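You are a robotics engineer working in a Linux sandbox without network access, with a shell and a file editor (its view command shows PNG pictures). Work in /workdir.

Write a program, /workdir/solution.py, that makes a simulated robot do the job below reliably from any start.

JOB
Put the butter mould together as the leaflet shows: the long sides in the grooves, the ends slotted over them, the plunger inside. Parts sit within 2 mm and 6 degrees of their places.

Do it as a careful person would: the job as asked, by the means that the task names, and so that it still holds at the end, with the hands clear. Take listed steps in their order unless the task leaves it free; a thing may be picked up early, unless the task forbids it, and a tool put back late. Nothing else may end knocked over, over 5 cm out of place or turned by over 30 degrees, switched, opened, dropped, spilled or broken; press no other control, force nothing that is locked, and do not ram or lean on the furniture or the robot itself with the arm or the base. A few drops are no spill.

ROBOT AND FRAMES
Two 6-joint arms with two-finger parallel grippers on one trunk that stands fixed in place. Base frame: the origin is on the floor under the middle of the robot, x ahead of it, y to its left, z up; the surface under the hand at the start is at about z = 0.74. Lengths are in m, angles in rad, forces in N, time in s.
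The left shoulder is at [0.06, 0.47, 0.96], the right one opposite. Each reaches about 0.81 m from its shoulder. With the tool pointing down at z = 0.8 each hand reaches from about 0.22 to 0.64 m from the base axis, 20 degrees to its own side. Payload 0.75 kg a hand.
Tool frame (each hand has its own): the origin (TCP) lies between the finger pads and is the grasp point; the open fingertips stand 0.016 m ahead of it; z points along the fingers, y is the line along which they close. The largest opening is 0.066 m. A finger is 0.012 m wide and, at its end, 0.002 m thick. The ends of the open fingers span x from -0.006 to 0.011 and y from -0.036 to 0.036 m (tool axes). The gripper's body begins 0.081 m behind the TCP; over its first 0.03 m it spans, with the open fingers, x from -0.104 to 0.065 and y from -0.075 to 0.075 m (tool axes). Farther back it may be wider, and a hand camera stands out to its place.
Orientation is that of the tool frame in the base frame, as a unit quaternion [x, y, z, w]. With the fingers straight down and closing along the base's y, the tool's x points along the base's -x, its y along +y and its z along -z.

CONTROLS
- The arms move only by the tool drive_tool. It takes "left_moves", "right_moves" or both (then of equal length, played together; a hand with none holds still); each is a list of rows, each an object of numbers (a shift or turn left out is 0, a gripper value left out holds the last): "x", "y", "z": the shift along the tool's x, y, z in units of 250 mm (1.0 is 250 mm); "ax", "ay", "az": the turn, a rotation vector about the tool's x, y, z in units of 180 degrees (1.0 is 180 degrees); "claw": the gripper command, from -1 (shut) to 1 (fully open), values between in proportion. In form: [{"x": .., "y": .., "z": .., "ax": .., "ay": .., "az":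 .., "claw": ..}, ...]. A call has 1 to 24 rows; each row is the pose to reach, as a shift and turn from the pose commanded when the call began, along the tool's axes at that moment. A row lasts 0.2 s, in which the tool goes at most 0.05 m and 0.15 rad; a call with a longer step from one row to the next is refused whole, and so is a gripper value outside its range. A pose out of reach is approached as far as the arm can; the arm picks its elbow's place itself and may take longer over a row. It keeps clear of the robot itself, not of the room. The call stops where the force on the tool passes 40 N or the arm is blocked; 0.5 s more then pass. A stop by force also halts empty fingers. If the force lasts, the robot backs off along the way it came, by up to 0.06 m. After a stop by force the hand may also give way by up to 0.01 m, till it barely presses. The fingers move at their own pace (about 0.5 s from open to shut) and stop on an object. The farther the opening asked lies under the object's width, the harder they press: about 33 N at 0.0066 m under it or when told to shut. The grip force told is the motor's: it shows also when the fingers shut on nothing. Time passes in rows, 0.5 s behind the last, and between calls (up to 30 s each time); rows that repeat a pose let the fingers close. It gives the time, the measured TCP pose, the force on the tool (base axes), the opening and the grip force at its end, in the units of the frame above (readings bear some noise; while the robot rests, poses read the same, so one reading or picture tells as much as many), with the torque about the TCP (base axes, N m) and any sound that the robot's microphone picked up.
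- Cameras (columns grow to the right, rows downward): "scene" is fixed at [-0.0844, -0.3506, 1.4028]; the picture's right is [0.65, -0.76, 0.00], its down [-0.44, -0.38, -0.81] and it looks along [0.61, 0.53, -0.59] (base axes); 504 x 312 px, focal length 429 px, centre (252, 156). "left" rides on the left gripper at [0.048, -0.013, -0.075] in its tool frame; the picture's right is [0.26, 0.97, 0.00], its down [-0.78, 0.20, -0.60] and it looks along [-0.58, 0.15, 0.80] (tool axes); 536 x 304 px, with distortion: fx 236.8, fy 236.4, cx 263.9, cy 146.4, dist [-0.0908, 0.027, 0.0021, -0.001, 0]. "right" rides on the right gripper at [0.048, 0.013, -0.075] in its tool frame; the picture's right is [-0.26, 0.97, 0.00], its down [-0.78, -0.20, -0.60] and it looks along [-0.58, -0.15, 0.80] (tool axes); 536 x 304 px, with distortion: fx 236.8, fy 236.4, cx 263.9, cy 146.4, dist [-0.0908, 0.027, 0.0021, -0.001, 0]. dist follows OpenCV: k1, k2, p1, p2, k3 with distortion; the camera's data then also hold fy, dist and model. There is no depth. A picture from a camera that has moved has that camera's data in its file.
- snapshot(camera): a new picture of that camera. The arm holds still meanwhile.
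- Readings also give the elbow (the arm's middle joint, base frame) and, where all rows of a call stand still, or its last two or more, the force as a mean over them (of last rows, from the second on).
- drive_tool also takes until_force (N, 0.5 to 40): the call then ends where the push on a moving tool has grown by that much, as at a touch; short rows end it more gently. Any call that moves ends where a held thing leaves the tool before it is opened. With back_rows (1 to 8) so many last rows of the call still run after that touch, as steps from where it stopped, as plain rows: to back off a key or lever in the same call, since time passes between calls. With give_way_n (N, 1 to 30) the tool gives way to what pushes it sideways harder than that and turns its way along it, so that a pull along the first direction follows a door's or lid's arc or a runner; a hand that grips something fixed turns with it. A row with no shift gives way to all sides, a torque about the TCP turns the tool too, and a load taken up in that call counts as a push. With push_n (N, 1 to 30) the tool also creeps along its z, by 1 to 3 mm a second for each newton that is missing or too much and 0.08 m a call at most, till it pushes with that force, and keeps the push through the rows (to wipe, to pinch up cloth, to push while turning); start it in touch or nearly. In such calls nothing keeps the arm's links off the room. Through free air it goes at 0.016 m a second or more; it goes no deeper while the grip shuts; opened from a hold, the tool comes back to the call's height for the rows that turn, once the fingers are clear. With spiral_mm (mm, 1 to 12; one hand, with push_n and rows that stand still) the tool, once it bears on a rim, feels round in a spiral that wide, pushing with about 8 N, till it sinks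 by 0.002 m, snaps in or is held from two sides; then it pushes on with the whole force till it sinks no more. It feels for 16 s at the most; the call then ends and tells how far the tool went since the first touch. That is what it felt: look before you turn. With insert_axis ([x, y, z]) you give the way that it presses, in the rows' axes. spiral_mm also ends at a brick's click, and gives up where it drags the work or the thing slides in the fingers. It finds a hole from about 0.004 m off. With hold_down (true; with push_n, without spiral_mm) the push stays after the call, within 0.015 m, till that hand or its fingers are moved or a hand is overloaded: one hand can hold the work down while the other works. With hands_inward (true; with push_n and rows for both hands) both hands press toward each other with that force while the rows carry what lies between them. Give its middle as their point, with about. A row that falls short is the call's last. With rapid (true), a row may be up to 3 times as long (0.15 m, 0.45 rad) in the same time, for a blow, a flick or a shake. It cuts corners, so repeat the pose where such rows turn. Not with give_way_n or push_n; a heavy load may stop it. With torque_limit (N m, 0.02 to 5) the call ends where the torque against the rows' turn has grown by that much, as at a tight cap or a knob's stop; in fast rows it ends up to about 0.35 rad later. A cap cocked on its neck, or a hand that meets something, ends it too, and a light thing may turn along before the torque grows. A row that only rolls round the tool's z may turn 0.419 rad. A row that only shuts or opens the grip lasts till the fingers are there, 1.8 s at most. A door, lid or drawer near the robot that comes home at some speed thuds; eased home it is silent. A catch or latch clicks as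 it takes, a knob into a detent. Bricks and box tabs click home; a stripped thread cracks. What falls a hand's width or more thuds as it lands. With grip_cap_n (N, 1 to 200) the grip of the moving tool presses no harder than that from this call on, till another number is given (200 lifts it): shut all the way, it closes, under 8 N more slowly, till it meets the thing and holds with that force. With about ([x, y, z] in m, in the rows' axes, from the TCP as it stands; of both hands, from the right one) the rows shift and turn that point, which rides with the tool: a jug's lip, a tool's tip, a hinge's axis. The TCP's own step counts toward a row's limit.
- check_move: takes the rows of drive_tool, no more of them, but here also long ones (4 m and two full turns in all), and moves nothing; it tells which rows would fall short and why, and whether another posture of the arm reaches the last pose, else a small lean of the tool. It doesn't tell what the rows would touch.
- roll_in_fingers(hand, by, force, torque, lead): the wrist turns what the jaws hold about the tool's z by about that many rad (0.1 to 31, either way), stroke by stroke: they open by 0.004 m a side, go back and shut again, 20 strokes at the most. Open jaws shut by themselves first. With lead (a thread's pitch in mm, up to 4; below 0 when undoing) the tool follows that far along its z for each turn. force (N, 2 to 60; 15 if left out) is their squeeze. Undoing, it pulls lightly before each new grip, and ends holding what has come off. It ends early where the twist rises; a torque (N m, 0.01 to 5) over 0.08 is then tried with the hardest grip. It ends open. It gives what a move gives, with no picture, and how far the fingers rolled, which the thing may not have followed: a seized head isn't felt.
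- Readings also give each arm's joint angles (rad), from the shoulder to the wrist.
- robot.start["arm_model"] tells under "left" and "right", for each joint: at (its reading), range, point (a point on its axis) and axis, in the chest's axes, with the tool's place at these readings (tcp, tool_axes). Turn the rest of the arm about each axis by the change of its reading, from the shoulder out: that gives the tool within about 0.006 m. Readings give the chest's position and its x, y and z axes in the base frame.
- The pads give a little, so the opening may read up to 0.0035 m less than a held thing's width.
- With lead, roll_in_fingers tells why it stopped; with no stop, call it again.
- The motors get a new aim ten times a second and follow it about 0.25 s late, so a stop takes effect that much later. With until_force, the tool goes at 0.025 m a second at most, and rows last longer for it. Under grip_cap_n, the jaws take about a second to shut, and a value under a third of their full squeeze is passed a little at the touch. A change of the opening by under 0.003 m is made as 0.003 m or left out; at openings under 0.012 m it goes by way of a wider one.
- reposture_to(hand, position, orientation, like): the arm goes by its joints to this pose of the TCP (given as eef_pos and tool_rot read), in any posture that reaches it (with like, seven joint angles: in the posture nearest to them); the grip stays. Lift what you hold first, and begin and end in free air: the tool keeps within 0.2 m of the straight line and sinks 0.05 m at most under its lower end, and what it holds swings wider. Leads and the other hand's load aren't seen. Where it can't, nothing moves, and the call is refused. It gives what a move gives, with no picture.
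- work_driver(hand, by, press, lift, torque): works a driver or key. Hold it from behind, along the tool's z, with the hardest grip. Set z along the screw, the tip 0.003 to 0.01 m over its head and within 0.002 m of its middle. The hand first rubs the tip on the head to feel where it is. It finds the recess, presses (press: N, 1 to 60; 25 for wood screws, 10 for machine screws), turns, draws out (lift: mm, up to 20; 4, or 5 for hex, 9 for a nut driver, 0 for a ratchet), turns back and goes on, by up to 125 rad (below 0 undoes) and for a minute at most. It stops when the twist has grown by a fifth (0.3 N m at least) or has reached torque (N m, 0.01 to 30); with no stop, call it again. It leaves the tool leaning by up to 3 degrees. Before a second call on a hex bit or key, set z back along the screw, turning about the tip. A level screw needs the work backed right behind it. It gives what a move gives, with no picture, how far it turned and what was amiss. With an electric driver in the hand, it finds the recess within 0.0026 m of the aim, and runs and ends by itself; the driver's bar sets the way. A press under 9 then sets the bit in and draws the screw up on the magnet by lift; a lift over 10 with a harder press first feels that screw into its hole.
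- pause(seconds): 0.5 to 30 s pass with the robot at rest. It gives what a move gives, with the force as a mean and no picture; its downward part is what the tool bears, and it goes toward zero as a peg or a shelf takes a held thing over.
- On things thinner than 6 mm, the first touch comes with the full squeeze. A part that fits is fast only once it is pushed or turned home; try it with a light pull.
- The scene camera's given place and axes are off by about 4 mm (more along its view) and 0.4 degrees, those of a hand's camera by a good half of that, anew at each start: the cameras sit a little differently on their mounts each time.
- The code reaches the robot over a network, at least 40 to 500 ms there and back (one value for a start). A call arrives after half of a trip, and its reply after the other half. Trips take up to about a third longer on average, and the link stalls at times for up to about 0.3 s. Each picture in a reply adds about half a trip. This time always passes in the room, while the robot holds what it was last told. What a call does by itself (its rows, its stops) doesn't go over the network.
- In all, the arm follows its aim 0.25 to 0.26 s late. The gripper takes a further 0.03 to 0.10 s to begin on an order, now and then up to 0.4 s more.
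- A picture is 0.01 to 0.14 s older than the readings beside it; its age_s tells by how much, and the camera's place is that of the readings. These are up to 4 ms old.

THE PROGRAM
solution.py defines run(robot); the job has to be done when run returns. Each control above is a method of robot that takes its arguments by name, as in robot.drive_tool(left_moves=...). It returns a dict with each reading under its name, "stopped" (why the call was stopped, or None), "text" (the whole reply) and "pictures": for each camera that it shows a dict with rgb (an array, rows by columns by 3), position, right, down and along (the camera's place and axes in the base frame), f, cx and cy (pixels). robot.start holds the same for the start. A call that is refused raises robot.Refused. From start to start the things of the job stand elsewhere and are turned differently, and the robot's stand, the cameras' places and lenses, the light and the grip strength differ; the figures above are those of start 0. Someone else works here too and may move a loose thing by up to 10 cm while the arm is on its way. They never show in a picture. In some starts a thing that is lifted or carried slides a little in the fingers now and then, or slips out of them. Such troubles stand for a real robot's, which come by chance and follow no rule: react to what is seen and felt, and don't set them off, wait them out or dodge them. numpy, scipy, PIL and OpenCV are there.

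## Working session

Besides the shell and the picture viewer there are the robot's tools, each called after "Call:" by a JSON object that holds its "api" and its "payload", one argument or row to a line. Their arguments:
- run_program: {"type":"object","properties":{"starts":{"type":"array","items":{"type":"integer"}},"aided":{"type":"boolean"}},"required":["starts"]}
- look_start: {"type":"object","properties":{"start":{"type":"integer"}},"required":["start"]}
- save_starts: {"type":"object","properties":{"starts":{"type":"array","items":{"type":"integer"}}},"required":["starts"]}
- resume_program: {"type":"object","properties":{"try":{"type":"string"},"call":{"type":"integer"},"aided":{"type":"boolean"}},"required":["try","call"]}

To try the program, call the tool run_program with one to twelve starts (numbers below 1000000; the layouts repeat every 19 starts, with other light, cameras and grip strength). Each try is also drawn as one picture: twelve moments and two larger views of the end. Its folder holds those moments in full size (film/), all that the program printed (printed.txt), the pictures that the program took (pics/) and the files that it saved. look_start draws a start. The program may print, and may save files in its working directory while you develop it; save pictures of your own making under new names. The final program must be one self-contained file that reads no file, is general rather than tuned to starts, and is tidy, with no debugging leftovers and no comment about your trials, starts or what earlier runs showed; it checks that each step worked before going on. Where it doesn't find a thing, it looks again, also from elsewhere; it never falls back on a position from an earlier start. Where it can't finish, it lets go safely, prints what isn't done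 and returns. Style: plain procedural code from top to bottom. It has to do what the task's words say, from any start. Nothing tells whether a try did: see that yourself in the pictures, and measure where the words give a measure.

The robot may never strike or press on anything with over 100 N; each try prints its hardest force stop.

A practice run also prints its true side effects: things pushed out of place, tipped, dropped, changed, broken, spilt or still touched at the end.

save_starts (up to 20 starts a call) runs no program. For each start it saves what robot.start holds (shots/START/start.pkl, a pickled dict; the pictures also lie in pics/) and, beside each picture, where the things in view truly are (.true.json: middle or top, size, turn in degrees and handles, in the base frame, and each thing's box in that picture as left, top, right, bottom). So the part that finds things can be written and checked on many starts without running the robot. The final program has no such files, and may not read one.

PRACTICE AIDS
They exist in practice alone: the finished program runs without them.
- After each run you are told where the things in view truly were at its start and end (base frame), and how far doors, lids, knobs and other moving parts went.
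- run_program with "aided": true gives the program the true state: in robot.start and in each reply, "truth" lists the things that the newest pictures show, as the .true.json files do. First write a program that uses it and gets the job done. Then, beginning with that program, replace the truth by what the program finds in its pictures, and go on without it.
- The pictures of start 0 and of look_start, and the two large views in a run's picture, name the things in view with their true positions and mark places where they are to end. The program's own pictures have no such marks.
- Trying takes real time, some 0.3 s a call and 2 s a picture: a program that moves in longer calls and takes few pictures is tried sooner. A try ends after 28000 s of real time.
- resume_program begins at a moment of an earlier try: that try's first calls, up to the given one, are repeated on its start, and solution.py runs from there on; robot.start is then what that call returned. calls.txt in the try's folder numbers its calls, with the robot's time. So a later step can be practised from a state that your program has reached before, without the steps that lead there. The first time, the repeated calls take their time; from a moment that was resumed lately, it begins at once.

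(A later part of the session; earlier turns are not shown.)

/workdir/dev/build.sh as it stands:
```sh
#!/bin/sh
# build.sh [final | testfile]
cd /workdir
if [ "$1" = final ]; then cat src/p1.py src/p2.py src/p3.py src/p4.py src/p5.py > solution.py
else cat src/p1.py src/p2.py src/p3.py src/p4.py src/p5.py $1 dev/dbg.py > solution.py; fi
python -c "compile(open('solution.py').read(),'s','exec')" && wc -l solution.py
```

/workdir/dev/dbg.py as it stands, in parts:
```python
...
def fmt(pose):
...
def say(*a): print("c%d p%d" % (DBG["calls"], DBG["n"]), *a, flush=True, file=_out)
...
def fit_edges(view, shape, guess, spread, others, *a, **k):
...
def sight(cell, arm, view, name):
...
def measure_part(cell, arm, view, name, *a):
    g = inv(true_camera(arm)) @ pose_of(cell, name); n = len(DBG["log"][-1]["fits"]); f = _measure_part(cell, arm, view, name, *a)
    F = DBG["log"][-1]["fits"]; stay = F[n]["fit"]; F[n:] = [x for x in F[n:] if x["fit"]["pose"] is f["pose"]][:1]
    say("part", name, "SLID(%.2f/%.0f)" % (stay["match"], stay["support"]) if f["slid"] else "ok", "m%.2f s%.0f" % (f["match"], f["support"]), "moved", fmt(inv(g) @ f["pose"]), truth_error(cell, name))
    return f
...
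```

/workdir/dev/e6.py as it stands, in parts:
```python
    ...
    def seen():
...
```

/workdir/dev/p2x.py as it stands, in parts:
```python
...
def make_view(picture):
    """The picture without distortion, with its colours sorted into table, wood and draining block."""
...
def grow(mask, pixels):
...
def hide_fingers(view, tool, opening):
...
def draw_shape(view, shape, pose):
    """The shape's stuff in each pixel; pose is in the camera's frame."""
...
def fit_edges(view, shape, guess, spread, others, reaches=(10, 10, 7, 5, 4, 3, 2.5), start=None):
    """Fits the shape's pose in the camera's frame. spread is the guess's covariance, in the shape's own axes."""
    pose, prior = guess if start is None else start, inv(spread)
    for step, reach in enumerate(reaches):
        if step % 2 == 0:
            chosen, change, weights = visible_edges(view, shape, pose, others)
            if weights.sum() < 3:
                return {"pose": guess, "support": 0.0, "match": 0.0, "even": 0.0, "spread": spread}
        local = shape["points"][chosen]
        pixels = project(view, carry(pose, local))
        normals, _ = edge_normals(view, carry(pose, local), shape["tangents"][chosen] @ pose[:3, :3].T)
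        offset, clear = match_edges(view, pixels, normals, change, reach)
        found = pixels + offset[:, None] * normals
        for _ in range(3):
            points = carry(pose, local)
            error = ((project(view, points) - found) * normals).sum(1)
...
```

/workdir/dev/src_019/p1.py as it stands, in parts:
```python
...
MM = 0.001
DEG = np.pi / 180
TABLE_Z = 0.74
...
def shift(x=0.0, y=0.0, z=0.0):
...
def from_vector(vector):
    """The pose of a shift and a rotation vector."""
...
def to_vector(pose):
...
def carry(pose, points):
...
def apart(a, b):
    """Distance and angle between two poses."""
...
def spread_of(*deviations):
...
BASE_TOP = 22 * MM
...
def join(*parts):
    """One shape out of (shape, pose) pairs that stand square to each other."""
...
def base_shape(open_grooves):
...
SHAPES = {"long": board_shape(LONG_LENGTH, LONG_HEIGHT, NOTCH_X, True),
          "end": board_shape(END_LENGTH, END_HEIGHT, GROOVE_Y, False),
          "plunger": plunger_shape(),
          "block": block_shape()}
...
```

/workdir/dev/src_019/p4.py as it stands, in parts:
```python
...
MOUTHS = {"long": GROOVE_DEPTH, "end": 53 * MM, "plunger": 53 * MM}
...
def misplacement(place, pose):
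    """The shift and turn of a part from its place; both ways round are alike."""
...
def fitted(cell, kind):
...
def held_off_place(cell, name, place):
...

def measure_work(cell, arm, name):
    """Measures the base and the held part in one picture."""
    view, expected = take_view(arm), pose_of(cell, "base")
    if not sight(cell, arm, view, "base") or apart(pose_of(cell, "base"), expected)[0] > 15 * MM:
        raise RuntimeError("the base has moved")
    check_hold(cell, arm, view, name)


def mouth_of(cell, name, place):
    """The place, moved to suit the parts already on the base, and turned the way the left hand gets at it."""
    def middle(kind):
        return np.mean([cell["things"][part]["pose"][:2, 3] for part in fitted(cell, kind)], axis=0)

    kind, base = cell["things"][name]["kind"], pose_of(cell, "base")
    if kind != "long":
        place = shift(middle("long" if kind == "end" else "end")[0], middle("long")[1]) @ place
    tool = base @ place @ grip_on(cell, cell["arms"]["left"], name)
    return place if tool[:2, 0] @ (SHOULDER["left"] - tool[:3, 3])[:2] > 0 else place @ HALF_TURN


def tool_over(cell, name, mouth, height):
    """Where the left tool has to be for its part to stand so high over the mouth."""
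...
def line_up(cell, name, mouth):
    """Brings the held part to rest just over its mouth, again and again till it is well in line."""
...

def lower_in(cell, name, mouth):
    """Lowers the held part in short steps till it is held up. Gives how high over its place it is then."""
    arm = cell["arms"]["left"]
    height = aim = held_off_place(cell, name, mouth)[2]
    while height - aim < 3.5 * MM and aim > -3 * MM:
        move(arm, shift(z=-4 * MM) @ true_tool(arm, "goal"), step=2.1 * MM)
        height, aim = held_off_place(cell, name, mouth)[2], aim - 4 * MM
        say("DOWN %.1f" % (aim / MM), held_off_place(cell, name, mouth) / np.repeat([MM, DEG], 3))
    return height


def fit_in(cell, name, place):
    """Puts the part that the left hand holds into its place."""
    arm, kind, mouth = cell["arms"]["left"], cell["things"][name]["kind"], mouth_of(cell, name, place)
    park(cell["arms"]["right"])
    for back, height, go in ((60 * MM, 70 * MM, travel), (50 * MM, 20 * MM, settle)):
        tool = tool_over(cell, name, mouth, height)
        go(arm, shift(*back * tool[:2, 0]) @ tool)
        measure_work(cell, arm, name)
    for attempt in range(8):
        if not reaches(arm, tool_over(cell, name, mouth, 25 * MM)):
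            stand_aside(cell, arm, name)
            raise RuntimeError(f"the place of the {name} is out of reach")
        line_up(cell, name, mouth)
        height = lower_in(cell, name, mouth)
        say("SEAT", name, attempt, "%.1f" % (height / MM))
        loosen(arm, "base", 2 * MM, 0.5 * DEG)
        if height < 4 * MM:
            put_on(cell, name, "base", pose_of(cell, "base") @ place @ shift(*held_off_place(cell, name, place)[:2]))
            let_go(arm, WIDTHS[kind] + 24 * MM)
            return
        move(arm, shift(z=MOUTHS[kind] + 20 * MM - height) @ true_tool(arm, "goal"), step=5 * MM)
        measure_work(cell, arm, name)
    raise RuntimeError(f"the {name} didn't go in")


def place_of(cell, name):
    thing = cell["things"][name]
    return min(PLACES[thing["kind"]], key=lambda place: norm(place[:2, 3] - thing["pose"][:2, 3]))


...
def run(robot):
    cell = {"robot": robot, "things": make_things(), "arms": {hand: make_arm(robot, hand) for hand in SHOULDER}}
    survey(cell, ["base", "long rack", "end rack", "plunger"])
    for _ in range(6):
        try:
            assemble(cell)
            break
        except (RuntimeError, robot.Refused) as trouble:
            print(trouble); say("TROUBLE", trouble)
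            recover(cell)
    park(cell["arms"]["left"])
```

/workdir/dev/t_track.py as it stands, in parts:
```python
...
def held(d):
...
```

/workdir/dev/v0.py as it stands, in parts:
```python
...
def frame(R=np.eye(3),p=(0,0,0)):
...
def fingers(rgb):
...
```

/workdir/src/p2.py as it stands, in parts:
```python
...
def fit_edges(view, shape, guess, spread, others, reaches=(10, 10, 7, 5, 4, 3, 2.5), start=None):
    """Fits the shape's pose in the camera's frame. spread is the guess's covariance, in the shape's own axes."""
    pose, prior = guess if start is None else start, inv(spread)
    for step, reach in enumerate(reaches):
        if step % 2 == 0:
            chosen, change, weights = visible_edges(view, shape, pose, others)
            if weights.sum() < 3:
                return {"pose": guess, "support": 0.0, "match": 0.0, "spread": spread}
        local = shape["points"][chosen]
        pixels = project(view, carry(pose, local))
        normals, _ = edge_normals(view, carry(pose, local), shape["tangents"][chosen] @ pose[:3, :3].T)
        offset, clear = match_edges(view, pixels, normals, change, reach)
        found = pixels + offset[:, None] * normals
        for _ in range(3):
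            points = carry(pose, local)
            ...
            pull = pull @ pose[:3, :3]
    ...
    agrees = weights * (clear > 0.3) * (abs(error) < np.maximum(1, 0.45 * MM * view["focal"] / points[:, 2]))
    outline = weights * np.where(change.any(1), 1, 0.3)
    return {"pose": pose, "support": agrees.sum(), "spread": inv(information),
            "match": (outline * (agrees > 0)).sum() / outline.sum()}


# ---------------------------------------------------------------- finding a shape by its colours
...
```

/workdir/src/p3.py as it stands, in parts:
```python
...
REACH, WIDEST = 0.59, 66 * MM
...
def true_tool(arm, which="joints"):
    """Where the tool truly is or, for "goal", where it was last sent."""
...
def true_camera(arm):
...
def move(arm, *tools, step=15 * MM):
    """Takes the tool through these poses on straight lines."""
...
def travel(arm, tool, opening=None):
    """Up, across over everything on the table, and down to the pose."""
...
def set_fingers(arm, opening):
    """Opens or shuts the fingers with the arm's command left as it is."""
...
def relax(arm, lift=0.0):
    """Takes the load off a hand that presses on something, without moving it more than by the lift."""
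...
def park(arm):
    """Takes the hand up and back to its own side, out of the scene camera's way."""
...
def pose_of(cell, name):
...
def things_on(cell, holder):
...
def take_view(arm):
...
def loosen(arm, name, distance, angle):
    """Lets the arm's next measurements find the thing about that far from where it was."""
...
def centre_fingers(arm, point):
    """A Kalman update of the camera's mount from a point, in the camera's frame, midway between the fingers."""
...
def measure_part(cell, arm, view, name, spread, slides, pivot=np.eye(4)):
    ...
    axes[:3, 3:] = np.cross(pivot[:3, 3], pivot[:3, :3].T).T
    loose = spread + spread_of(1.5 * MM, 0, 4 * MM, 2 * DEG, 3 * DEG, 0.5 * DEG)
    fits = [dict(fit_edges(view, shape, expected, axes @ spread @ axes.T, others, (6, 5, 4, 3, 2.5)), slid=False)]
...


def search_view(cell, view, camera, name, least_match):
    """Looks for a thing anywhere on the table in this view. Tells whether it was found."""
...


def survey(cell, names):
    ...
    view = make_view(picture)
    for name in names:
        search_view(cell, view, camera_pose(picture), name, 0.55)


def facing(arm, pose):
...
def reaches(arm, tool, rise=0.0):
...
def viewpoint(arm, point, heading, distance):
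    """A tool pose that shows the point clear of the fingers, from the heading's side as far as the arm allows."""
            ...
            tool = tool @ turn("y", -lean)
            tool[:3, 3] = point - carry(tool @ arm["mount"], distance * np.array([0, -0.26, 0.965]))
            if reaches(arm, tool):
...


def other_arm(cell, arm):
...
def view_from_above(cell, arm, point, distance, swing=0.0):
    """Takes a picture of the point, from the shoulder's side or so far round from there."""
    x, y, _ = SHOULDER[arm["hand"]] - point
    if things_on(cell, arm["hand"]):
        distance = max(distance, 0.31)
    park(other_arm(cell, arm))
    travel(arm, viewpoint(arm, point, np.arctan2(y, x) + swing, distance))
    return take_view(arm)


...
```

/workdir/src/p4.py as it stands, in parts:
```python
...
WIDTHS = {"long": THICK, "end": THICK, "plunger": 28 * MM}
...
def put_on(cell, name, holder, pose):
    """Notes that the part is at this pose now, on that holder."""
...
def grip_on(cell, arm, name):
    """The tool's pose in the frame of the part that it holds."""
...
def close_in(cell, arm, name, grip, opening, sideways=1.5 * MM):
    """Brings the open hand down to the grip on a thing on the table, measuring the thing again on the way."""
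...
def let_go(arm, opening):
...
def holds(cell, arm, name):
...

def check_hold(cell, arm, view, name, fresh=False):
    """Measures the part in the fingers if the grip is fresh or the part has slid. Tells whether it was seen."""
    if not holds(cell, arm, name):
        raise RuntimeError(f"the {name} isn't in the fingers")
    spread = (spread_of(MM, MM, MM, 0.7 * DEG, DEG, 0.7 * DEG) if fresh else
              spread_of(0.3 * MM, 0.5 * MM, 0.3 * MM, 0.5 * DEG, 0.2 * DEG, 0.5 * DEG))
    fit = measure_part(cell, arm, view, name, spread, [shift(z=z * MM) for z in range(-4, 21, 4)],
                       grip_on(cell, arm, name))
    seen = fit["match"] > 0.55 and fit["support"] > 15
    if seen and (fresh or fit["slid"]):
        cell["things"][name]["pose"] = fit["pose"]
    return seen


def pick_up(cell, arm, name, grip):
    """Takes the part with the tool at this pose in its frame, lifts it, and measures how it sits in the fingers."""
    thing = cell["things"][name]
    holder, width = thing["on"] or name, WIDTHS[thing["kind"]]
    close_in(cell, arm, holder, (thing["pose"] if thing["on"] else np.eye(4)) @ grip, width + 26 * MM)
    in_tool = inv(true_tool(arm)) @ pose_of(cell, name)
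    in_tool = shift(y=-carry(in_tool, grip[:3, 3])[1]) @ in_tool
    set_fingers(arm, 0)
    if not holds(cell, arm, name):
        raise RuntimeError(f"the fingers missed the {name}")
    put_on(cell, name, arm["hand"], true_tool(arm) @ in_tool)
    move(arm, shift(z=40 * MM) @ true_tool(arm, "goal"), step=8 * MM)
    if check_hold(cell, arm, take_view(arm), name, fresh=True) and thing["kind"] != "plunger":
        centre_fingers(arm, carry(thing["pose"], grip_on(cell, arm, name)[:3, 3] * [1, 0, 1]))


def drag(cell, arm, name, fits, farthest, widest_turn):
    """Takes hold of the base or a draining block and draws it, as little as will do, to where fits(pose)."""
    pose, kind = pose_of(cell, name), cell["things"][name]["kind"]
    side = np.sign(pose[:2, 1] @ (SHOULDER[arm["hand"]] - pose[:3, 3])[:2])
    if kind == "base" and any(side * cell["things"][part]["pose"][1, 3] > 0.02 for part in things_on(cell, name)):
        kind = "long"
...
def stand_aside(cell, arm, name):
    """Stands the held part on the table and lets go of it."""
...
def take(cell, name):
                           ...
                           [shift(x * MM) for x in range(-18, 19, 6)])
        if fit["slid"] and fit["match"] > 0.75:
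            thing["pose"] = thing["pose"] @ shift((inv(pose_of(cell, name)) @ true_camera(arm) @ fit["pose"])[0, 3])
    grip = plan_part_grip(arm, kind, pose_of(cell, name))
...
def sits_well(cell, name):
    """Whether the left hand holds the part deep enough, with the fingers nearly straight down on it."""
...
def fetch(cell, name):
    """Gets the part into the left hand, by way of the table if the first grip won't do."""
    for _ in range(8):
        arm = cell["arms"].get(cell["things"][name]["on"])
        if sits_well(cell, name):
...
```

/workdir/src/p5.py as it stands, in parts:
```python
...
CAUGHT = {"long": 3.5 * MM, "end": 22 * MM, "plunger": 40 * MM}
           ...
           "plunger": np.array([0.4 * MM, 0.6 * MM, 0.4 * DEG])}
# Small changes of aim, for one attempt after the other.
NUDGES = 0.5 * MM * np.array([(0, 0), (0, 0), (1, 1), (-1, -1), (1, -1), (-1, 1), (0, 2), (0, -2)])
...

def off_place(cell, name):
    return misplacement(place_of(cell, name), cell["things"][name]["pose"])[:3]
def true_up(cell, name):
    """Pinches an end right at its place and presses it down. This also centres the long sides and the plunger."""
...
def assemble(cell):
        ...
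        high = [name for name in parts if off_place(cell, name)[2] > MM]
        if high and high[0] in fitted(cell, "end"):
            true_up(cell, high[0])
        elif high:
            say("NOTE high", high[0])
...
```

```bash
cd /workdir; cat > dev/t_ncc.py <<'EOF'
import sys,pickle,re
exec(open('/workdir/dev/t_track.py').read().split("if __name__")[0])
def texture(v):
    l=v['light'];return cv2.GaussianBlur(l,(0,0),.8)-cv2.GaussianBlur(l,(0,0),2.5)
for d in sys.argv[1:]:
    last=-99;lastk=None;rows=[]
    for e,f,k in held(d):
        new=e['n']-last>2 or k!=lastk;last=e['n'];lastk=k
        v=make_view(e['picture']);hide_fingers(v,*e['fingers']);t=texture(v)
        if new:
            if rows: print(' '.join(rows))
            rows=['%s p%d %s:'%(d[5:8]+d[14:],e['n'],k)];cur=f['fit']['pose']
            m=(draw_shape(v,SHAPES[k],cur)>0)&v['valid'];m=~grow(~m,5);rows.append('n%d'%m.sum())
        elif len(rows)<14:
            a,b=ref[m],t[m];rows.append('%.0f'%(100*np.corrcoef(a,b)[0,1]))
        ref=t
    print(' '.join(rows))
EOF
python dev/t_ncc.py runs/019_start{0,1,2} runs/020_start{0,4,5,17} 2>&1 | cut -c1-150
```

```text
0190 p6 long: n5349 9 84 86 84 86 75 86 88 88 86 86 87
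0190 p27 long: n4955 17 77 77 80 82 80 83 82 83
0190 p42 end: n6381 7
0190 p48 end: n5034 9 75 90 95 91 93 89 92 90 -31 95 96
0191 p13 long: n6057 55 98 95 97 98 99
0191 p25 long: n5511 56 97 94 98 98
0191 p36 end: n5635 46
0191 p41 end: n4668 41 95 95 97
0191 p51 end: n6021 44
0191 p56 end: n4552 -19 95 92 96 97
0191 p73 plunger: n14787 43 97 95 99 99 99
0192 p14 long: n5135 93 98 97
0192 p23 long: n4973 91 98 95 99 98
0192 p34 end: n6510 32
0192 p40 end: n4357 83 96 96
0192 p49 end: n6570 52
0192 p54 end: n4494 77 94 91 95 96 96
0192 p67 plunger: n15017 63 95 90
0200 p6 long: n7385 43 81 81 83
0200 p16 long: n7381 40 78 72 82 79 78 78
0200 p29 long: n5753 74 75 66
0200 p38 end: n8373 2
0200 p43 end: n7107 24 80 83 86 83
0200 p54 end: n8865 13
0200 p59 end: n6924 23 83 81 83
0200 p69 plunger: n16334 10 72 79 81 83
0200 p80 plunger: n15827 80 82 84 86 84 84 85 87
0200 p94 plunger: n14997 78 82 80 83 83
0200 p106 long: n2347 2
0200 p112 long: n2290 1
0200 p118 long: n2411 -1
0200 p124 long: n2318 3
0200 p130 long: n2283 3
0204 p9 long: n7805 84 27 97
0204 p18 long: n7631 81 98 95 94
0204 p28 end: n9452 54
0204 p34 end: n6277 33 91 88 95 93 87 86 93 96 95 95 95
0204 p52 end: n9211 60
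0204 p58 end: n6430 47 94 91 92 96 96
0204 p71 plunger: n16053 45 96 85 40 -36 -2
0204 p88 long: n1206 -1
0204 p94 long: n1224 -1
0204 p107 long: n1535 5
0204 p113 long: n1192 5
0205 p10 long: n8487 10 85 85 91 91 54 43 89 69 88 81 91
0205 p66 long: n8663 29 93 90 91 91 91 91 90 93 91 93 93
0205 p89 end: n7659 39
0205 p96 end: n6894 35 92 88 88 91 71 85 86 89 89 92 88
0205 p115 end: n8854 46
0205 p120 end: n6984 29 92 89 91
0205 p130 plunger: n17237 9 89 88 92 93
0205 p142 long: n1962 2
0205 p148 long: n1940 -1
0205 p154 long: n1906 1
0205 p160 long: n1978 -3
0205 p166 long: n1964 1
02017 p9 long: n7747 66 94 94 96 97 97 97 97
02017 p24 long: n7873 72 96 93 96
02017 p34 end: n11671 32
02017 p39 end: n5928 43 96 95 97 97 97 96 97 97 97 93 93
02017 p96 end: n12778 40
02017 p101 end: n6027 39 96 93 97 93 95 95 86 97 96 96 96
02017 p131 plunger: n15636 63 94 91 80 77 75 84 90 -33 56 73 85
02017 p160 long: n4133 1
02017 p166 long: n4010 -0
02017 p172 long: n4157 2
02017 p178 long: n4130 -1
```

```bash
cd /workdir; python dev/ov.py runs/020_start5 2 1.3 129r 130r 132r 134r
```

```text
(no output)
```

View /workdir/dev/z1.png

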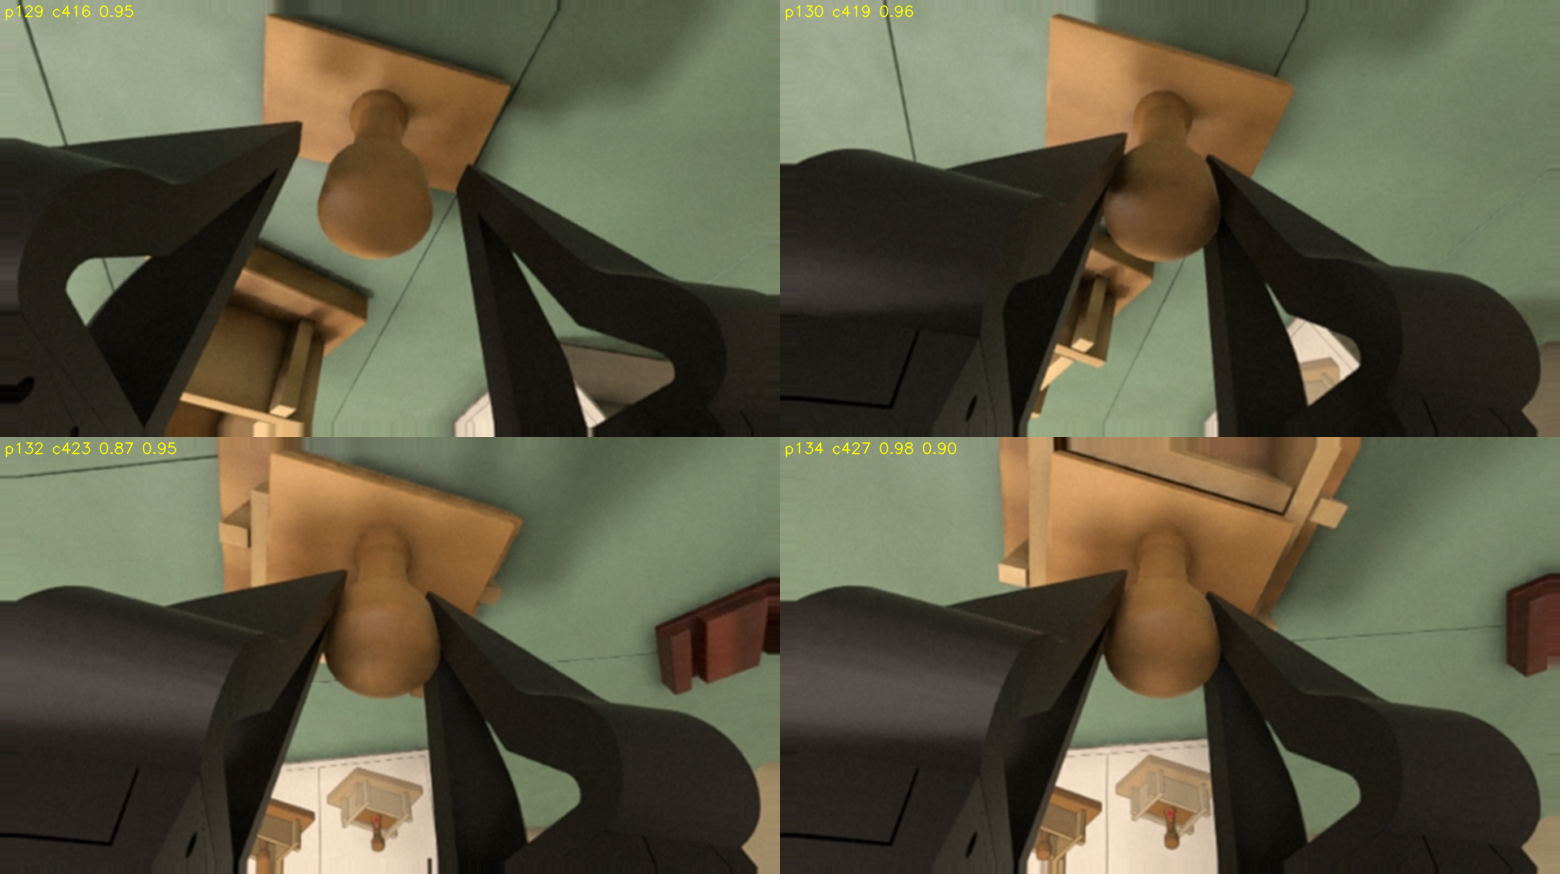

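```bash
cd /workdir; mkdir -p dev/src_020; cp src/* dev/src_020/; python - <<'EOF'
import re
def sub(path, old, new, count=1):
    s=open(path).read(); assert s.count(old)>=1, (path, old[:60]); open(path,'w').write(s.replace(old,new,count))
p='src/p2.py'
sub(p,'''return {"pose": guess, "support": 0.0, "match": 0.0, "spread": spread}''','''return {"pose": guess, "support": 0.0, "match": 0.0, "even": 0.0, "spread": spread}''')
sub(p,'''    outline = weights * np.where(change.any(1), 1, 0.3)
    return {"pose": pose, "support": agrees.sum(), "spread": inv(information),
            "match": (outline * (agrees > 0)).sum() / outline.sum()}''','''    outline = weights * np.where(change.any(1), 1, 0.3)
    direction = abs(shape["tangents"][chosen]).argmax(1)
    even = outline / (np.bincount(direction, outline)[direction] + 5)
    return {"pose": pose, "support": agrees.sum(), "spread": inv(information),
            "match": np.average(agrees > 0, weights=outline), "even": np.average(agrees > 0, weights=even)}''')
sub(p,'''    """Fits the shape's pose in the camera's frame. spread is the guess's covariance, in the shape's own axes."""''',
'''    """Fits the shape's pose in the camera's frame. spread is the guess's covariance, in the shape's own axes.
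    In the result, "match" is the share of edges that agree; in "even" short edges count as much as long ones."""''')
p='src/p3.py'
s=open(p).read()
a=s.index('    loose = spread + spread_of(1.5 * MM, 0, 4 * MM'); b=s.index('def search_view')
s=s[:a]+'''    stay = fit_edges(view, shape, expected, axes @ spread @ axes.T, others, (5, 4, 3, 2.5))
    if stay["even"] < 0.87:
        loose = axes @ (spread + spread_of(1.5 * MM, 0, 4 * MM, 0.5 * DEG, 3 * DEG, 0.3 * DEG)) @ axes.T
        best = max((fit_edges(view, shape, expected @ pivot @ slide @ inv(pivot), loose, others) for slide in slides),
                   key=lambda fit: fit["even"])
        if best["even"] > max(stay["even"] + 0.15, 0.75) and best["support"] > stay["support"]:
            return dict(best, slid=True)
    return dict(stay, slid=False)


'''+s[b:]
s=s.replace("distance * np.array([0, -0.26, 0.965])","distance * np.array([0, -0.18, 0.984])")
s=s.replace('''    if things_on(cell, arm["hand"]):
        distance = max(distance, 0.31)
    park(other_arm(cell, arm))
    travel(arm, viewpoint(arm, point, np.arctan2(y, x) + swing, distance))''','''    laden = bool(things_on(cell, arm["hand"]))
    park(other_arm(cell, arm))
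    travel(arm, viewpoint(arm, point, np.arctan2(y, x) + swing, max(distance, 0.31 * laden)), None if laden else WIDEST)''')
open(p,'w').write(s)

p='src/p4.py'
s=open(p).read()
a=s.index('def check_hold'); b=s.index('def drag')
s=s[:a]+'''def check_hold(cell, arm, view, name, fresh=False):
    """Measures the part in the fingers if the grip is fresh or the part has slid. Tells whether it was seen."""
    if not holds(cell, arm, name):
        raise RuntimeError(f"the {name} isn't in the fingers")
    spread = spread_of([0.3 * MM] * 3, 0.3 * DEG, 0.2 * DEG, 0.3 * DEG)
    if fresh:
        spread += spread_of([MM] * 3, 0, DEG, 0) + spread_of(0, 0, 0, 0.7 * DEG, 0, DEG) * (name == "plunger")
    for across in ([0], [-8, 8]):
        slides = [shift(x * MM, 0, z * MM) for x in across for z in range(-4, 21, 4)]
        fit = measure_part(cell, arm, view, name, spread, slides, grip_on(cell, arm, name))
        if fit["even"] > 0.6:
            if fresh or fit["slid"]:
                cell["things"][name]["pose"] = fit["pose"]
            return True
    return False


def pick_up(cell, arm, name, grip):
    """Takes the part with the tool at this pose in its frame, lifts it, and measures how it sits in the fingers."""
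    thing = cell["things"][name]
    holder, width = thing["on"] or name, WIDTHS[thing["kind"]]
    close_in(cell, arm, holder, (thing["pose"] if thing["on"] else np.eye(4)) @ grip, width + 26 * MM)
    off = to_vector(inv(true_tool(arm)) @ pose_of(cell, name) @ grip)
    set_fingers(arm, 0)
    if not holds(cell, arm, name):
        raise RuntimeError(f"the fingers missed the {name}")
    # The fingers centre what they shut on, and square up a board.
    off[[1] if name == "plunger" else [1, 3, 5]] = 0
    put_on(cell, name, arm["hand"], true_tool(arm) @ from_vector(off) @ inv(grip))
    move(arm, shift(z=40 * MM) @ true_tool(arm, "goal"), step=8 * MM)
    if check_hold(cell, arm, take_view(arm), name, fresh=True) and name != "plunger":
        centre_fingers(arm, carry(thing["pose"], grip_on(cell, arm, name)[:3, 3] * [1, 0, 1]))


'''+s[b:]
s=s.replace('''        if fit["slid"] and fit["match"] > 0.75:
''','''        if fit["slid"]:
''')
open(p,'w').write(s)

p='src/p5.py'
s=open(p).read()
a=s.index('def measure_work'); b=s.index('def mouth_of')
s=s[:a]+'''def measure_work(cell, name, over_mould=True):
    """Measures the base and the part in the left hand in one picture. With the mould behind it, the plunger
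    shows too poorly for that, and is only watched for a large slide."""
    arm, base, thing = cell["arms"]["left"], pose_of(cell, "base"), cell["things"][name]
    view, before = take_view(arm), thing["pose"]
    found = sight(cell, arm, view, "base")
    check_hold(cell, arm, view, name)
    if name == "plunger" and over_mould:
        slide, thing["pose"] = apart(before, thing["pose"])[0], before
        if slide > 4 * MM and pose_of(cell, name)[2, 3] > TABLE_Z + BASE_TOP + MOUTHS[name]:
            raise RuntimeError("the plunger has slid in the fingers")
    if not found or apart(pose_of(cell, "base"), base)[0] > 15 * MM:
        raise RuntimeError("the base has moved")


'''+s[b:]
a=s.index('def lower_in'); b=s.index('def off_place')
s=s[:a]+'''def lower_in(cell, name, mouth):
    """Lowers the held part in short steps, steering it, till it is held up. Gives its height over its place."""
    arm, (low, high) = cell["arms"]["left"], LOOK_AGAIN[cell["things"][name]["kind"]]
    off, steered = held_off_place(cell, name, mouth), np.zeros(2)
    aim = off[2]
    while off[2] - aim < 3.5 * MM and aim > -3 * MM and norm(off[:2]) < 5 * MM:
        sink = 4 * MM
        if low < off[2] < high:
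            measure_work(cell, name)
            off, lag = held_off_place(cell, name, mouth), off[2] - aim
            aim, sink = off[2] - lag, 1.3 * MM if abs(off[:2]).max() > 0.8 * MM else sink
            say("LOOK", off / np.repeat([MM, DEG], 3))
        steer = np.clip(steered - 0.5 * off[:2] * (abs(off[:2]) > 0.4 * MM), -3 * MM, 3 * MM) - steered
        step = (pose_of(cell, "base") @ mouth)[:3, :3] @ np.r_[steer, -sink]
        move(arm, shift(*step) @ true_tool(arm, "goal"), step=2.5 * MM)
        off, aim, steered = held_off_place(cell, name, mouth), aim - sink, steered + steer
        say("DOWN %.1f" % (aim / MM), off / np.repeat([MM, DEG], 3), steered / MM)
    loosen(arm, "base", 2 * MM, 0.5 * DEG)
    relax(arm)
    measure_work(cell, name)
    say("END", held_off_place(cell, name, mouth) / np.repeat([MM, DEG], 3))
    return held_off_place(cell, name, mouth)[2]


def fit_in(cell, name, place):
    """Puts the part that the left hand holds into its place."""
    arm, kind, mouth = cell["arms"]["left"], cell["things"][name]["kind"], mouth_of(cell, name, place)
    park(cell["arms"]["right"])
    for attempt, nudge in enumerate(NUDGES):
        if attempt == 0 or name == "plunger":
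            for back, height, go in APPROACH[name == "plunger"]:
                tool = tool_over(cell, name, mouth, height)
                go(arm, shift(*back * tool[:2, 0]) @ tool)
                measure_work(cell, name, back < 0.1)
        if not sits_well(cell, name) or not reaches(arm, tool_over(cell, name, mouth, 25 * MM)):
            stand_aside(cell, arm, name)
            raise RuntimeError(f"the {name} can't be put in with this grip")
        line_up(cell, name, mouth @ shift(*nudge))
        height = lower_in(cell, name, mouth @ shift(*nudge))
        off = held_off_place(cell, name, place)
        say("SEAT", name, "%.1f" % (height / MM))
        if height < CAUGHT[kind] and norm(off[:2]) < 4 * MM:
            put_on(cell, name, "base", pose_of(cell, "base") @ place @ shift(*off[:2]))
            let_go(arm, WIDTHS[kind] + 20 * MM)
            return
        move(arm, shift(z=MOUTHS[kind] + 20 * MM - height) @ true_tool(arm, "goal"), step=5 * MM)
        measure_work(cell, name)
    raise RuntimeError(f"the {name} didn't go in")


def inspect(cell):
    """Measures the parts against the base from two sides, and notes where on it they are."""
    arm, names = cell["arms"]["left"], things_on(cell, "base")
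    found = {name: [] for name in names}
    for swing in (-45 * DEG, 45 * DEG, 0):
        if swing == 0 and all(found.values()):
            break
        view = view_from_above(cell, arm, pose_of(cell, "base")[:3, 3] + [0, 0, 0.04], 0.21, swing)
        if not sight(cell, arm, view, "base"):
            raise RuntimeError("the base has moved")
        base = inv(true_camera(arm)) @ pose_of(cell, "base")
        parts = [(SHAPES[cell["things"][name]["kind"]], base @ cell["things"][name]["pose"]) for name in names]
        base = fit_edges(view, base_shape([]), base, spread_of(MM, MM, 0.1 * MM, 0.05 * DEG, 0.05 * DEG, DEG), parts,
                         (4, 4, 3, 2.5))["pose"]
        for name in names:
            rises = np.arange(0, CAUGHT[cell["things"][name]["kind"]] + 4 * MM, 6 * MM) - off_place(cell, name)[2]
            fit = measure_part(cell, arm, view, name, spread_of(1.5 * MM, 1.5 * MM, 0.3 * MM, 0.3 * DEG, 0.2 * DEG, DEG),
                               [shift(z=rise) for rise in rises])
            off = misplacement(base @ place_of(cell, name), fit["pose"])
            say("VIEW", name, "%.2f" % fit["even"], off / np.repeat([MM, DEG], 3))
            if fit["even"] > 0.5:
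                found[name].append((off, inv(fit["spread"])))
    for name, fits in found.items():
        if not fits:
            say("NOTE unseen", name)
            continue
        off = np.linalg.solve(sum(weight for _, weight in fits), sum(weight @ off for off, weight in fits))
        seated = min(off[2] for off, _ in fits) < 3.5 * MM
        cell["things"][name]["pose"] = place_of(cell, name) @ shift(*off[:2], 0 if seated else off[2])
        say("INSPECT", name, off / np.repeat([MM, DEG], 3), fmt(cell["things"][name]["pose"]))


'''+s[b:]
s=s.replace('''# Small changes of aim''','''# Between which heights a part is measured again on its way down: an end just before its notches engage.
LOOK_AGAIN = {"long": (0, 0), "end": (29 * MM, 37 * MM), "plunger": (6 * MM, 13 * MM)}
APPROACH = [((60 * MM, 70 * MM, travel), (50 * MM, 20 * MM, settle)),
            ((130 * MM, 50 * MM, travel), (40 * MM, 22 * MM, settle))]
# Small changes of aim''')
s=s.replace('''    for name in names:
        if cell["things"][name]["on"] != kind + " rack":
            return name
''','''    off_rack = [name for name in names if cell["things"][name]["on"] != kind + " rack"]
    if off_rack:
        return max(off_rack, key=lambda name: cell["things"][name]["on"] in cell["arms"])
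''')
s=s.replace('''        if high and high[0] in fitted(cell, "end"):
            true_up(cell, high[0])
        elif high:''','''        if high and high[0] != "plunger" and fitted(cell, "end"):
            true_up(cell, max(fitted(cell, "end"), key=lambda name: off_place(cell, name)[2]))
        elif high:''')
s=s.replace("    for _ in range(6):\n        try:","    for _ in range(8):\n        try:")
open(p,'w').write(s)
p='dev/dbg.py'
sub(p,'''"SLID(%.2f/%.0f)" % (stay["match"], stay["support"]) if f["slid"] else "ok", "m%.2f s%.0f" % (f["match"], f["support"])''','''"SLID(%.2f/%.0f)" % (stay["even"], stay["support"]) if f["slid"] else "ok", "e%.2f s%.0f" % (f["even"], f["support"])''')
EOF
dev/build.sh
```

```text
1488 solution.py
```

Call:
{"api": "run_program", "payload": {
  "starts": [0,3,4,11,17,6],
  "aided": true
}}

```text
start 0: the program ran to its end; ended at 512 s after 277 calls; force stops 0; side effects: none; picture: runs/022_start0/film.png
truly, at the start (base frame, m): butter mould base middle [0.474, 0.153, 0.751], turned -119.0 degrees; long mould side middle [0.455, 0.6, 0.778], turned -18.0 degrees; short mould end middle [0.51, -0.124, 0.774], turned 18.0 degrees; long mould side middle [0.438, 0.547, 0.778], turned -18.0 degrees; short mould end middle [0.528, -0.177, 0.774], turned 18.0 degrees; butter mould plunger middle [0.509, 0.345, 0.783], turned 11.0 degrees; draining block middle [0.519, -0.151, 0.75], turned -72.0 degrees; leaflet middle [0.748, 0.189, 0.873], turned -88.0 degrees; enamel burner cap middle [0.64, -0.42, 0.744], turned -90.0 degrees; knurled brass nut middle [0.46, -0.55, 0.746], turned -90.0 degrees; draining block middle [0.446, 0.573, 0.75], turned -108.0 degrees
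truly, at the end (base frame, m): butter mould base middle [0.462, 0.154, 0.751], turned -122.0 degrees; long mould side middle [0.491, 0.137, 0.785], turned -121.0 degrees; short mould end middle [0.433, 0.108, 0.789], turned 148.0 degrees; long mould side middle [0.434, 0.172, 0.785], turned -121.0 degrees; short mould end middle [0.491, 0.202, 0.788], turned 148.0 degrees; butter mould plunger middle [0.461, 0.155, 0.805], turned 59.0 degrees; knurled brass nut middle [0.46, -0.55, 0.746], turned -90.0 degrees; draining block middle [0.446, 0.571, 0.75], turned -108.0 degrees; new flame crown middle [0.5, -0.43, 0.747], turned -90.0 degrees; burnt flame crown middle [0.46, -0.64, 0.747], turned -90.0 degrees; pan support middle [0.6, -0.56, 0.759], turned -90.0 degrees; enamel burner cap middle [0.64, -0.42, 0.744], turned -90.0 degrees; draining block middle [0.519, -0.152, 0.75], turned -71.0 degrees
cpu 26 s, pictures 87

start 3: the program crashed; ended at 381 s after 209 calls; force stops 0; side effects: none; picture: runs/022_start3/film.png
truly, at the start (base frame, m): butter mould base middle [0.459, 0.114, 0.751], turned 48.0 degrees; long mould side middle [0.496, 0.619, 0.778], turned 18.0 degrees; short mould end middle [0.655, -0.172, 0.774], turned -39.0 degrees; long mould side middle [0.514, 0.566, 0.778], turned 18.0 degrees; short mould end middle [0.62, -0.216, 0.774], turned -39.0 degrees; butter mould plunger middle [0.595, 0.422, 0.783], turned -9.0 degrees; new flame crown middle [0.5, -0.43, 0.747], turned -90.0 degrees; draining block middle [0.638, -0.194, 0.75], turned -129.0 degrees; knurled brass nut middle [0.46, -0.55, 0.746], turned -90.0 degrees; enamel burner cap middle [0.64, -0.42, 0.744], turned -90.0 degrees
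truly, at the end (base frame, m): butter mould base middle [0.459, 0.113, 0.751], turned 48.0 degrees; long mould side middle [0.434, 0.134, 0.785], turned -132.0 degrees; short mould end middle [0.271, -0.045, 0.745], turned 93.0 degrees; long mould side middle [0.483, 0.09, 0.785], turned -132.0 degrees; short mould end middle [0.496, 0.153, 0.789], turned 138.0 degrees; butter mould plunger middle [0.595, 0.422, 0.783], turned -9.0 degrees; draining block middle [0.637, -0.195, 0.75], turned -109.0 degrees
the right arm was stopped: stopped in row 4 (right hand): the held thing left the tool; the commanded pose is now the measured one
cpu 22 s, pictures 63
Traceback (most recent call last):
  File "solution.py", line 1395, in run
    assemble(cell)
    ~~~~~~~~^^^^^^
  File "solution.py", line 1363, in assemble
    fetch(cell, name)
    ~~~~~^^^^^^^^^^^^
  File "solution.py", line 1485, in new
    def new(cell, *a): checkpoint(cell, name, *a); return old(cell, *a)
                                                          ~~~^^^^^^^^^^
  File "solution.py", line 1116, in fetch
    stand_aside(cell, arm, name)
    ~~~~~~~~~~~^^^^^^^^^^^^^^^^^
  File "solution.py", line 1066, in stand_aside
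    travel(arm, shift(z=40 * MM) @ spot @ grip_on(cell, arm, name))
    ~~~~~~^^^^^^^^^^^^^^^^^^^^^^^^^^^^^^^^^^^^^^^^^^^^^^^^^^^^^^^^^
  File "solution.py", line 607, in travel
    drive(arm, up + [goal_for(arm, over)] + straight(arm, over, tool, 25 * MM), opening)
    ~~~~~^^^^^^^^^^^^^^^^^^^^^^^^^^^^^^^^^^^^^^^^^^^^^^^^^^^^^^^^^^^^^^^^^^^^^^^^^^^^^^^
  File "solution.py", line 583, in drive
    take_readings(arm, reply)
    ~~~~~~~~~~~~~^^^^^^^^^^^^
  File "solution.py", line 563, in take_readings
    raise RuntimeError(f"the {arm['hand']} arm was stopped: {reply['stopped']}")
RuntimeError: the right arm was stopped: stopped in row 4 (right hand): the held thing left the tool; the commanded pose is now the measured one

During handling of the above exception, another exception occurred:

Traceback (most recent call last):
  File "solution.py", line 1465, in run
    try: _run(Spy(robot))
         ~~~~^^^^^^^^^^^^
  File "solution.py", line 1399, in run
    recover(cell)
    ~~~~~~~^^^^^^
  File "solution.py", line 1485, in new
    def new(cell, *a): checkpoint(cell, name, *a); return old(cell, *a)
                                                          ~~~^^^^^^^^^^
  File "solution.py", line 1381, in recover
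    raise SystemError("dropped " + name)
SystemError: dropped end 1

start 4: the program crashed; ended at 59 s after 29 calls; force stops 0; side effects: none; picture: runs/022_start4/film.png
truly, at the start (base frame, m): butter mould base middle [0.506, 0.12, 0.751], turned -179.0 degrees; long mould side middle [0.567, 0.561, 0.778], turned -13.0 degrees; short mould end middle [0.606, -0.138, 0.774], turned -13.0 degrees; long mould side middle [0.555, 0.506, 0.778], turned -13.0 degrees; short mould end middle [0.594, -0.193, 0.774], turned -13.0 degrees; butter mould plunger middle [0.609, 0.353, 0.783], turned -101.0 degrees; draining block middle [0.6, -0.166, 0.75], turned -103.0 degrees; draining block middle [0.561, 0.534, 0.75], turned -103.0 degrees
truly, at the end (base frame, m): butter mould base middle [0.462, 0.156, 0.751], turned -179.0 degrees; long mould side middle [0.568, 0.565, 0.778], turned -12.0 degrees; short mould end middle [0.606, -0.138, 0.774], turned -13.0 degrees; long mould side middle [0.552, 0.53, 0.768], turned -12.0 degrees; short mould end middle [0.594, -0.193, 0.774], turned -13.0 degrees; butter mould plunger middle [0.609, 0.353, 0.783], turned -101.0 degrees; draining block middle [0.561, 0.533, 0.75], turned -102.0 degrees
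the left arm was stopped: stopped in row 4 (left hand): the held thing left the tool; the commanded pose is now the measured one
cpu 5 s, pictures 9
Traceback (most recent call last):
  File "solution.py", line 1395, in run
    assemble(cell)
    ~~~~~~~~^^^^^^
  File "solution.py", line 1364, in assemble
    fit_in(cell, name, place)
    ~~~~~~^^^^^^^^^^^^^^^^^^^
  File "solution.py", line 1485, in new
    def new(cell, *a): checkpoint(cell, name, *a); return old(cell, *a)
                                                          ~~~^^^^^^^^^^
  File "solution.py", line 1262, in fit_in
    go(arm, shift(*back * tool[:2, 0]) @ tool)
    ~~^^^^^^^^^^^^^^^^^^^^^^^^^^^^^^^^^^^^^^^^
  File "solution.py", line 607, in travel
    drive(arm, up + [goal_for(arm, over)] + straight(arm, over, tool, 25 * MM), opening)
    ~~~~~^^^^^^^^^^^^^^^^^^^^^^^^^^^^^^^^^^^^^^^^^^^^^^^^^^^^^^^^^^^^^^^^^^^^^^^^^^^^^^^
  File "solution.py", line 583, in drive
    take_readings(arm, reply)
    ~~~~~~~~~~~~~^^^^^^^^^^^^
  File "solution.py", line 563, in take_readings
    raise RuntimeError(f"the {arm['hand']} arm was stopped: {reply['stopped']}")
RuntimeError: the left arm was stopped: stopped in row 4 (left hand): the held thing left the tool; the commanded pose is now the measured one

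During handling of the above exception, another exception occurred:

Traceback (most recent call last):
  File "solution.py", line 1465, in run
    try: _run(Spy(robot))
         ~~~~^^^^^^^^^^^^
  File "solution.py", line 1399, in run
    recover(cell)
    ~~~~~~~^^^^^^
  File "solution.py", line 1485, in new
    def new(cell, *a): checkpoint(cell, name, *a); return old(cell, *a)
                                                          ~~~^^^^^^^^^^
  File "solution.py", line 1381, in recover
    raise SystemError("dropped " + name)
SystemError: dropped long 2

start 11: the program ran to its end; ended at 951 s after 462 calls; force stops 0; side effects: none; picture: runs/022_start11/film.png
truly, at the start (base frame, m): butter mould base middle [0.52, 0.123, 0.751], turned -150.0 degrees; long mould side middle [0.534, 0.541, 0.778], turned 15.0 degrees; short mould end middle [0.631, -0.07, 0.774], turned -24.0 degrees; long mould side middle [0.549, 0.487, 0.778], turned 15.0 degrees; short mould end middle [0.608, -0.121, 0.774], turned -24.0 degrees; butter mould plunger middle [0.549, 0.365, 0.783], turned 3.0 degrees; draining block middle [0.62, -0.096, 0.75], turned -114.0 degrees; new flame crown middle [0.5, -0.43, 0.747], turned -90.0 degrees; enamel burner cap middle [0.64, -0.42, 0.744], turned -90.0 degrees; leaflet middle [0.816, 0.238, 0.873], turned -89.0 degrees; draining block middle [0.542, 0.514, 0.75], turned -75.0 degrees; knurled brass nut middle [0.46, -0.55, 0.746], turned -90.0 degrees
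truly, at the end (base frame, m): butter mould base middle [0.48, 0.151, 0.751], turned -149.0 degrees; long mould side middle [0.463, 0.179, 0.785], turned 30.0 degrees; short mould end middle [0.432, 0.122, 0.788], turned 120.0 degrees; long mould side middle [0.497, 0.122, 0.785], turned 30.0 degrees; short mould end middle [0.527, 0.179, 0.788], turned 121.0 degrees; butter mould plunger middle [0.481, 0.15, 0.805], turned 30.0 degrees; knurled brass nut middle [0.46, -0.55, 0.746], turned -90.0 degrees; new flame crown middle [0.5, -0.43, 0.747], turned -90.0 degrees; burnt flame crown middle [0.46, -0.64, 0.747], turned -90.0 degrees; pan support middle [0.6, -0.56, 0.759], turned -90.0 degrees; enamel burner cap middle [0.64, -0.42, 0.744], turned -90.0 degrees
the fingers missed the plunger
the fingers missed the plunger
the fingers missed the plunger
the fingers missed the plunger
the fingers missed the plunger
the fingers missed the plunger
the fingers missed the plunger
the fingers missed the plunger
cpu 47 s, pictures 137

start 17: the program ran to its end; ended at 1249 s after 721 calls; force stops 0; side effects: none; picture: runs/022_start17/film.png
truly, at the start (base frame, m): butter mould base middle [0.526, 0.188, 0.751], turned 21.0 degrees; long mould side middle [0.462, 0.578, 0.778], turned 40.0 degrees; short mould end middle [0.677, -0.193, 0.774], turned -34.0 degrees; long mould side middle [0.498, 0.534, 0.778], turned 40.0 degrees; short mould end middle [0.646, -0.239, 0.774], turned -34.0 degrees; butter mould plunger middle [0.608, 0.454, 0.783], turned 87.0 degrees; burnt flame crown middle [0.46, -0.64, 0.747], turned -90.0 degrees; knurled brass nut middle [0.46, -0.55, 0.746], turned -90.0 degrees; pan support middle [0.6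, -0.56, 0.759], turned -90.0 degrees
truly, at the end (base frame, m): butter mould base middle [0.489, 0.209, 0.751], turned 22.0 degrees; long mould side middle [0.476, 0.239, 0.785], turned 22.0 degrees; short mould end middle [0.437, 0.188, 0.788], turned 112.0 degrees; long mould side middle [0.501, 0.178, 0.785], turned 22.0 degrees; short mould end middle [0.54, 0.23, 0.789], turned 112.0 degrees; butter mould plunger middle [0.489, 0.209, 0.805], turned 22.0 degrees; knurled brass nut middle [0.46, -0.55, 0.746], turned -90.0 degrees; new flame crown middle [0.5, -0.43, 0.747], turned -90.0 degrees; burnt flame crown middle [0.46, -0.64, 0.747], turned -90.0 degrees; pan support middle [0.6, -0.56, 0.759], turned -90.0 degrees; enamel burner cap middle [0.64, -0.42, 0.744], turned -90.0 degrees
the end 2 didn't go in
the base has moved
cpu 64 s, pictures 250

start 6: the program ran to its end; ended at 689 s after 326 calls; force stops 0; side effects: none; picture: runs/022_start6/film.png
truly, at the start (base frame, m): butter mould base middle [0.525, 0.199, 0.751], turned -125.0 degrees; long mould side middle [0.45, 0.672, 0.778], turned -27.0 degrees; short mould end middle [0.459, 0.014, 0.774], turned -7.0 degrees; long mould side middle [0.424, 0.622, 0.778], turned -27.0 degrees; short mould end middle [0.453, -0.041, 0.774], turned -7.0 degrees; butter mould plunger middle [0.483, 0.459, 0.783], turned 157.0 degrees; draining block middle [0.456, -0.013, 0.75], turned -97.0 degrees; draining block middle [0.437, 0.647, 0.75], turned -117.0 degrees; leaflet middle [0.79, 0.179, 0.873], turned -84.0 degrees
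truly, at the end (base frame, m): butter mould base middle [0.525, 0.198, 0.751], turned -125.0 degrees; long mould side middle [0.551, 0.179, 0.785], turned 55.0 degrees; short mould end middle [0.459, 0.015, 0.775], turned -6.0 degrees; long mould side middle [0.497, 0.217, 0.785], turned 55.0 degrees; short mould end middle [0.556, 0.243, 0.789], turned 145.0 degrees; butter mould plunger middle [0.483, 0.459, 0.783], turned 157.0 degrees; knurled brass nut middle [0.46, -0.45, 0.746], turned -90.0 degrees; burnt flame crown middle [0.46, -0.54, 0.747], turned -90.0 degrees; draining block middle [0.436, 0.645, 0.75], turned -117.0 degrees; pan support middle [0.6, -0.46, 0.759], turned -90.0 degrees; enamel burner cap middle [0.64, -0.32, 0.744], turned -90.0 degrees
the end rack has moved
the end rack has moved
the end rack has moved
the end rack has moved
the end rack has moved
the end rack has moved
the end rack has moved
the end rack has moved
cpu 68 s, pictures 100
```

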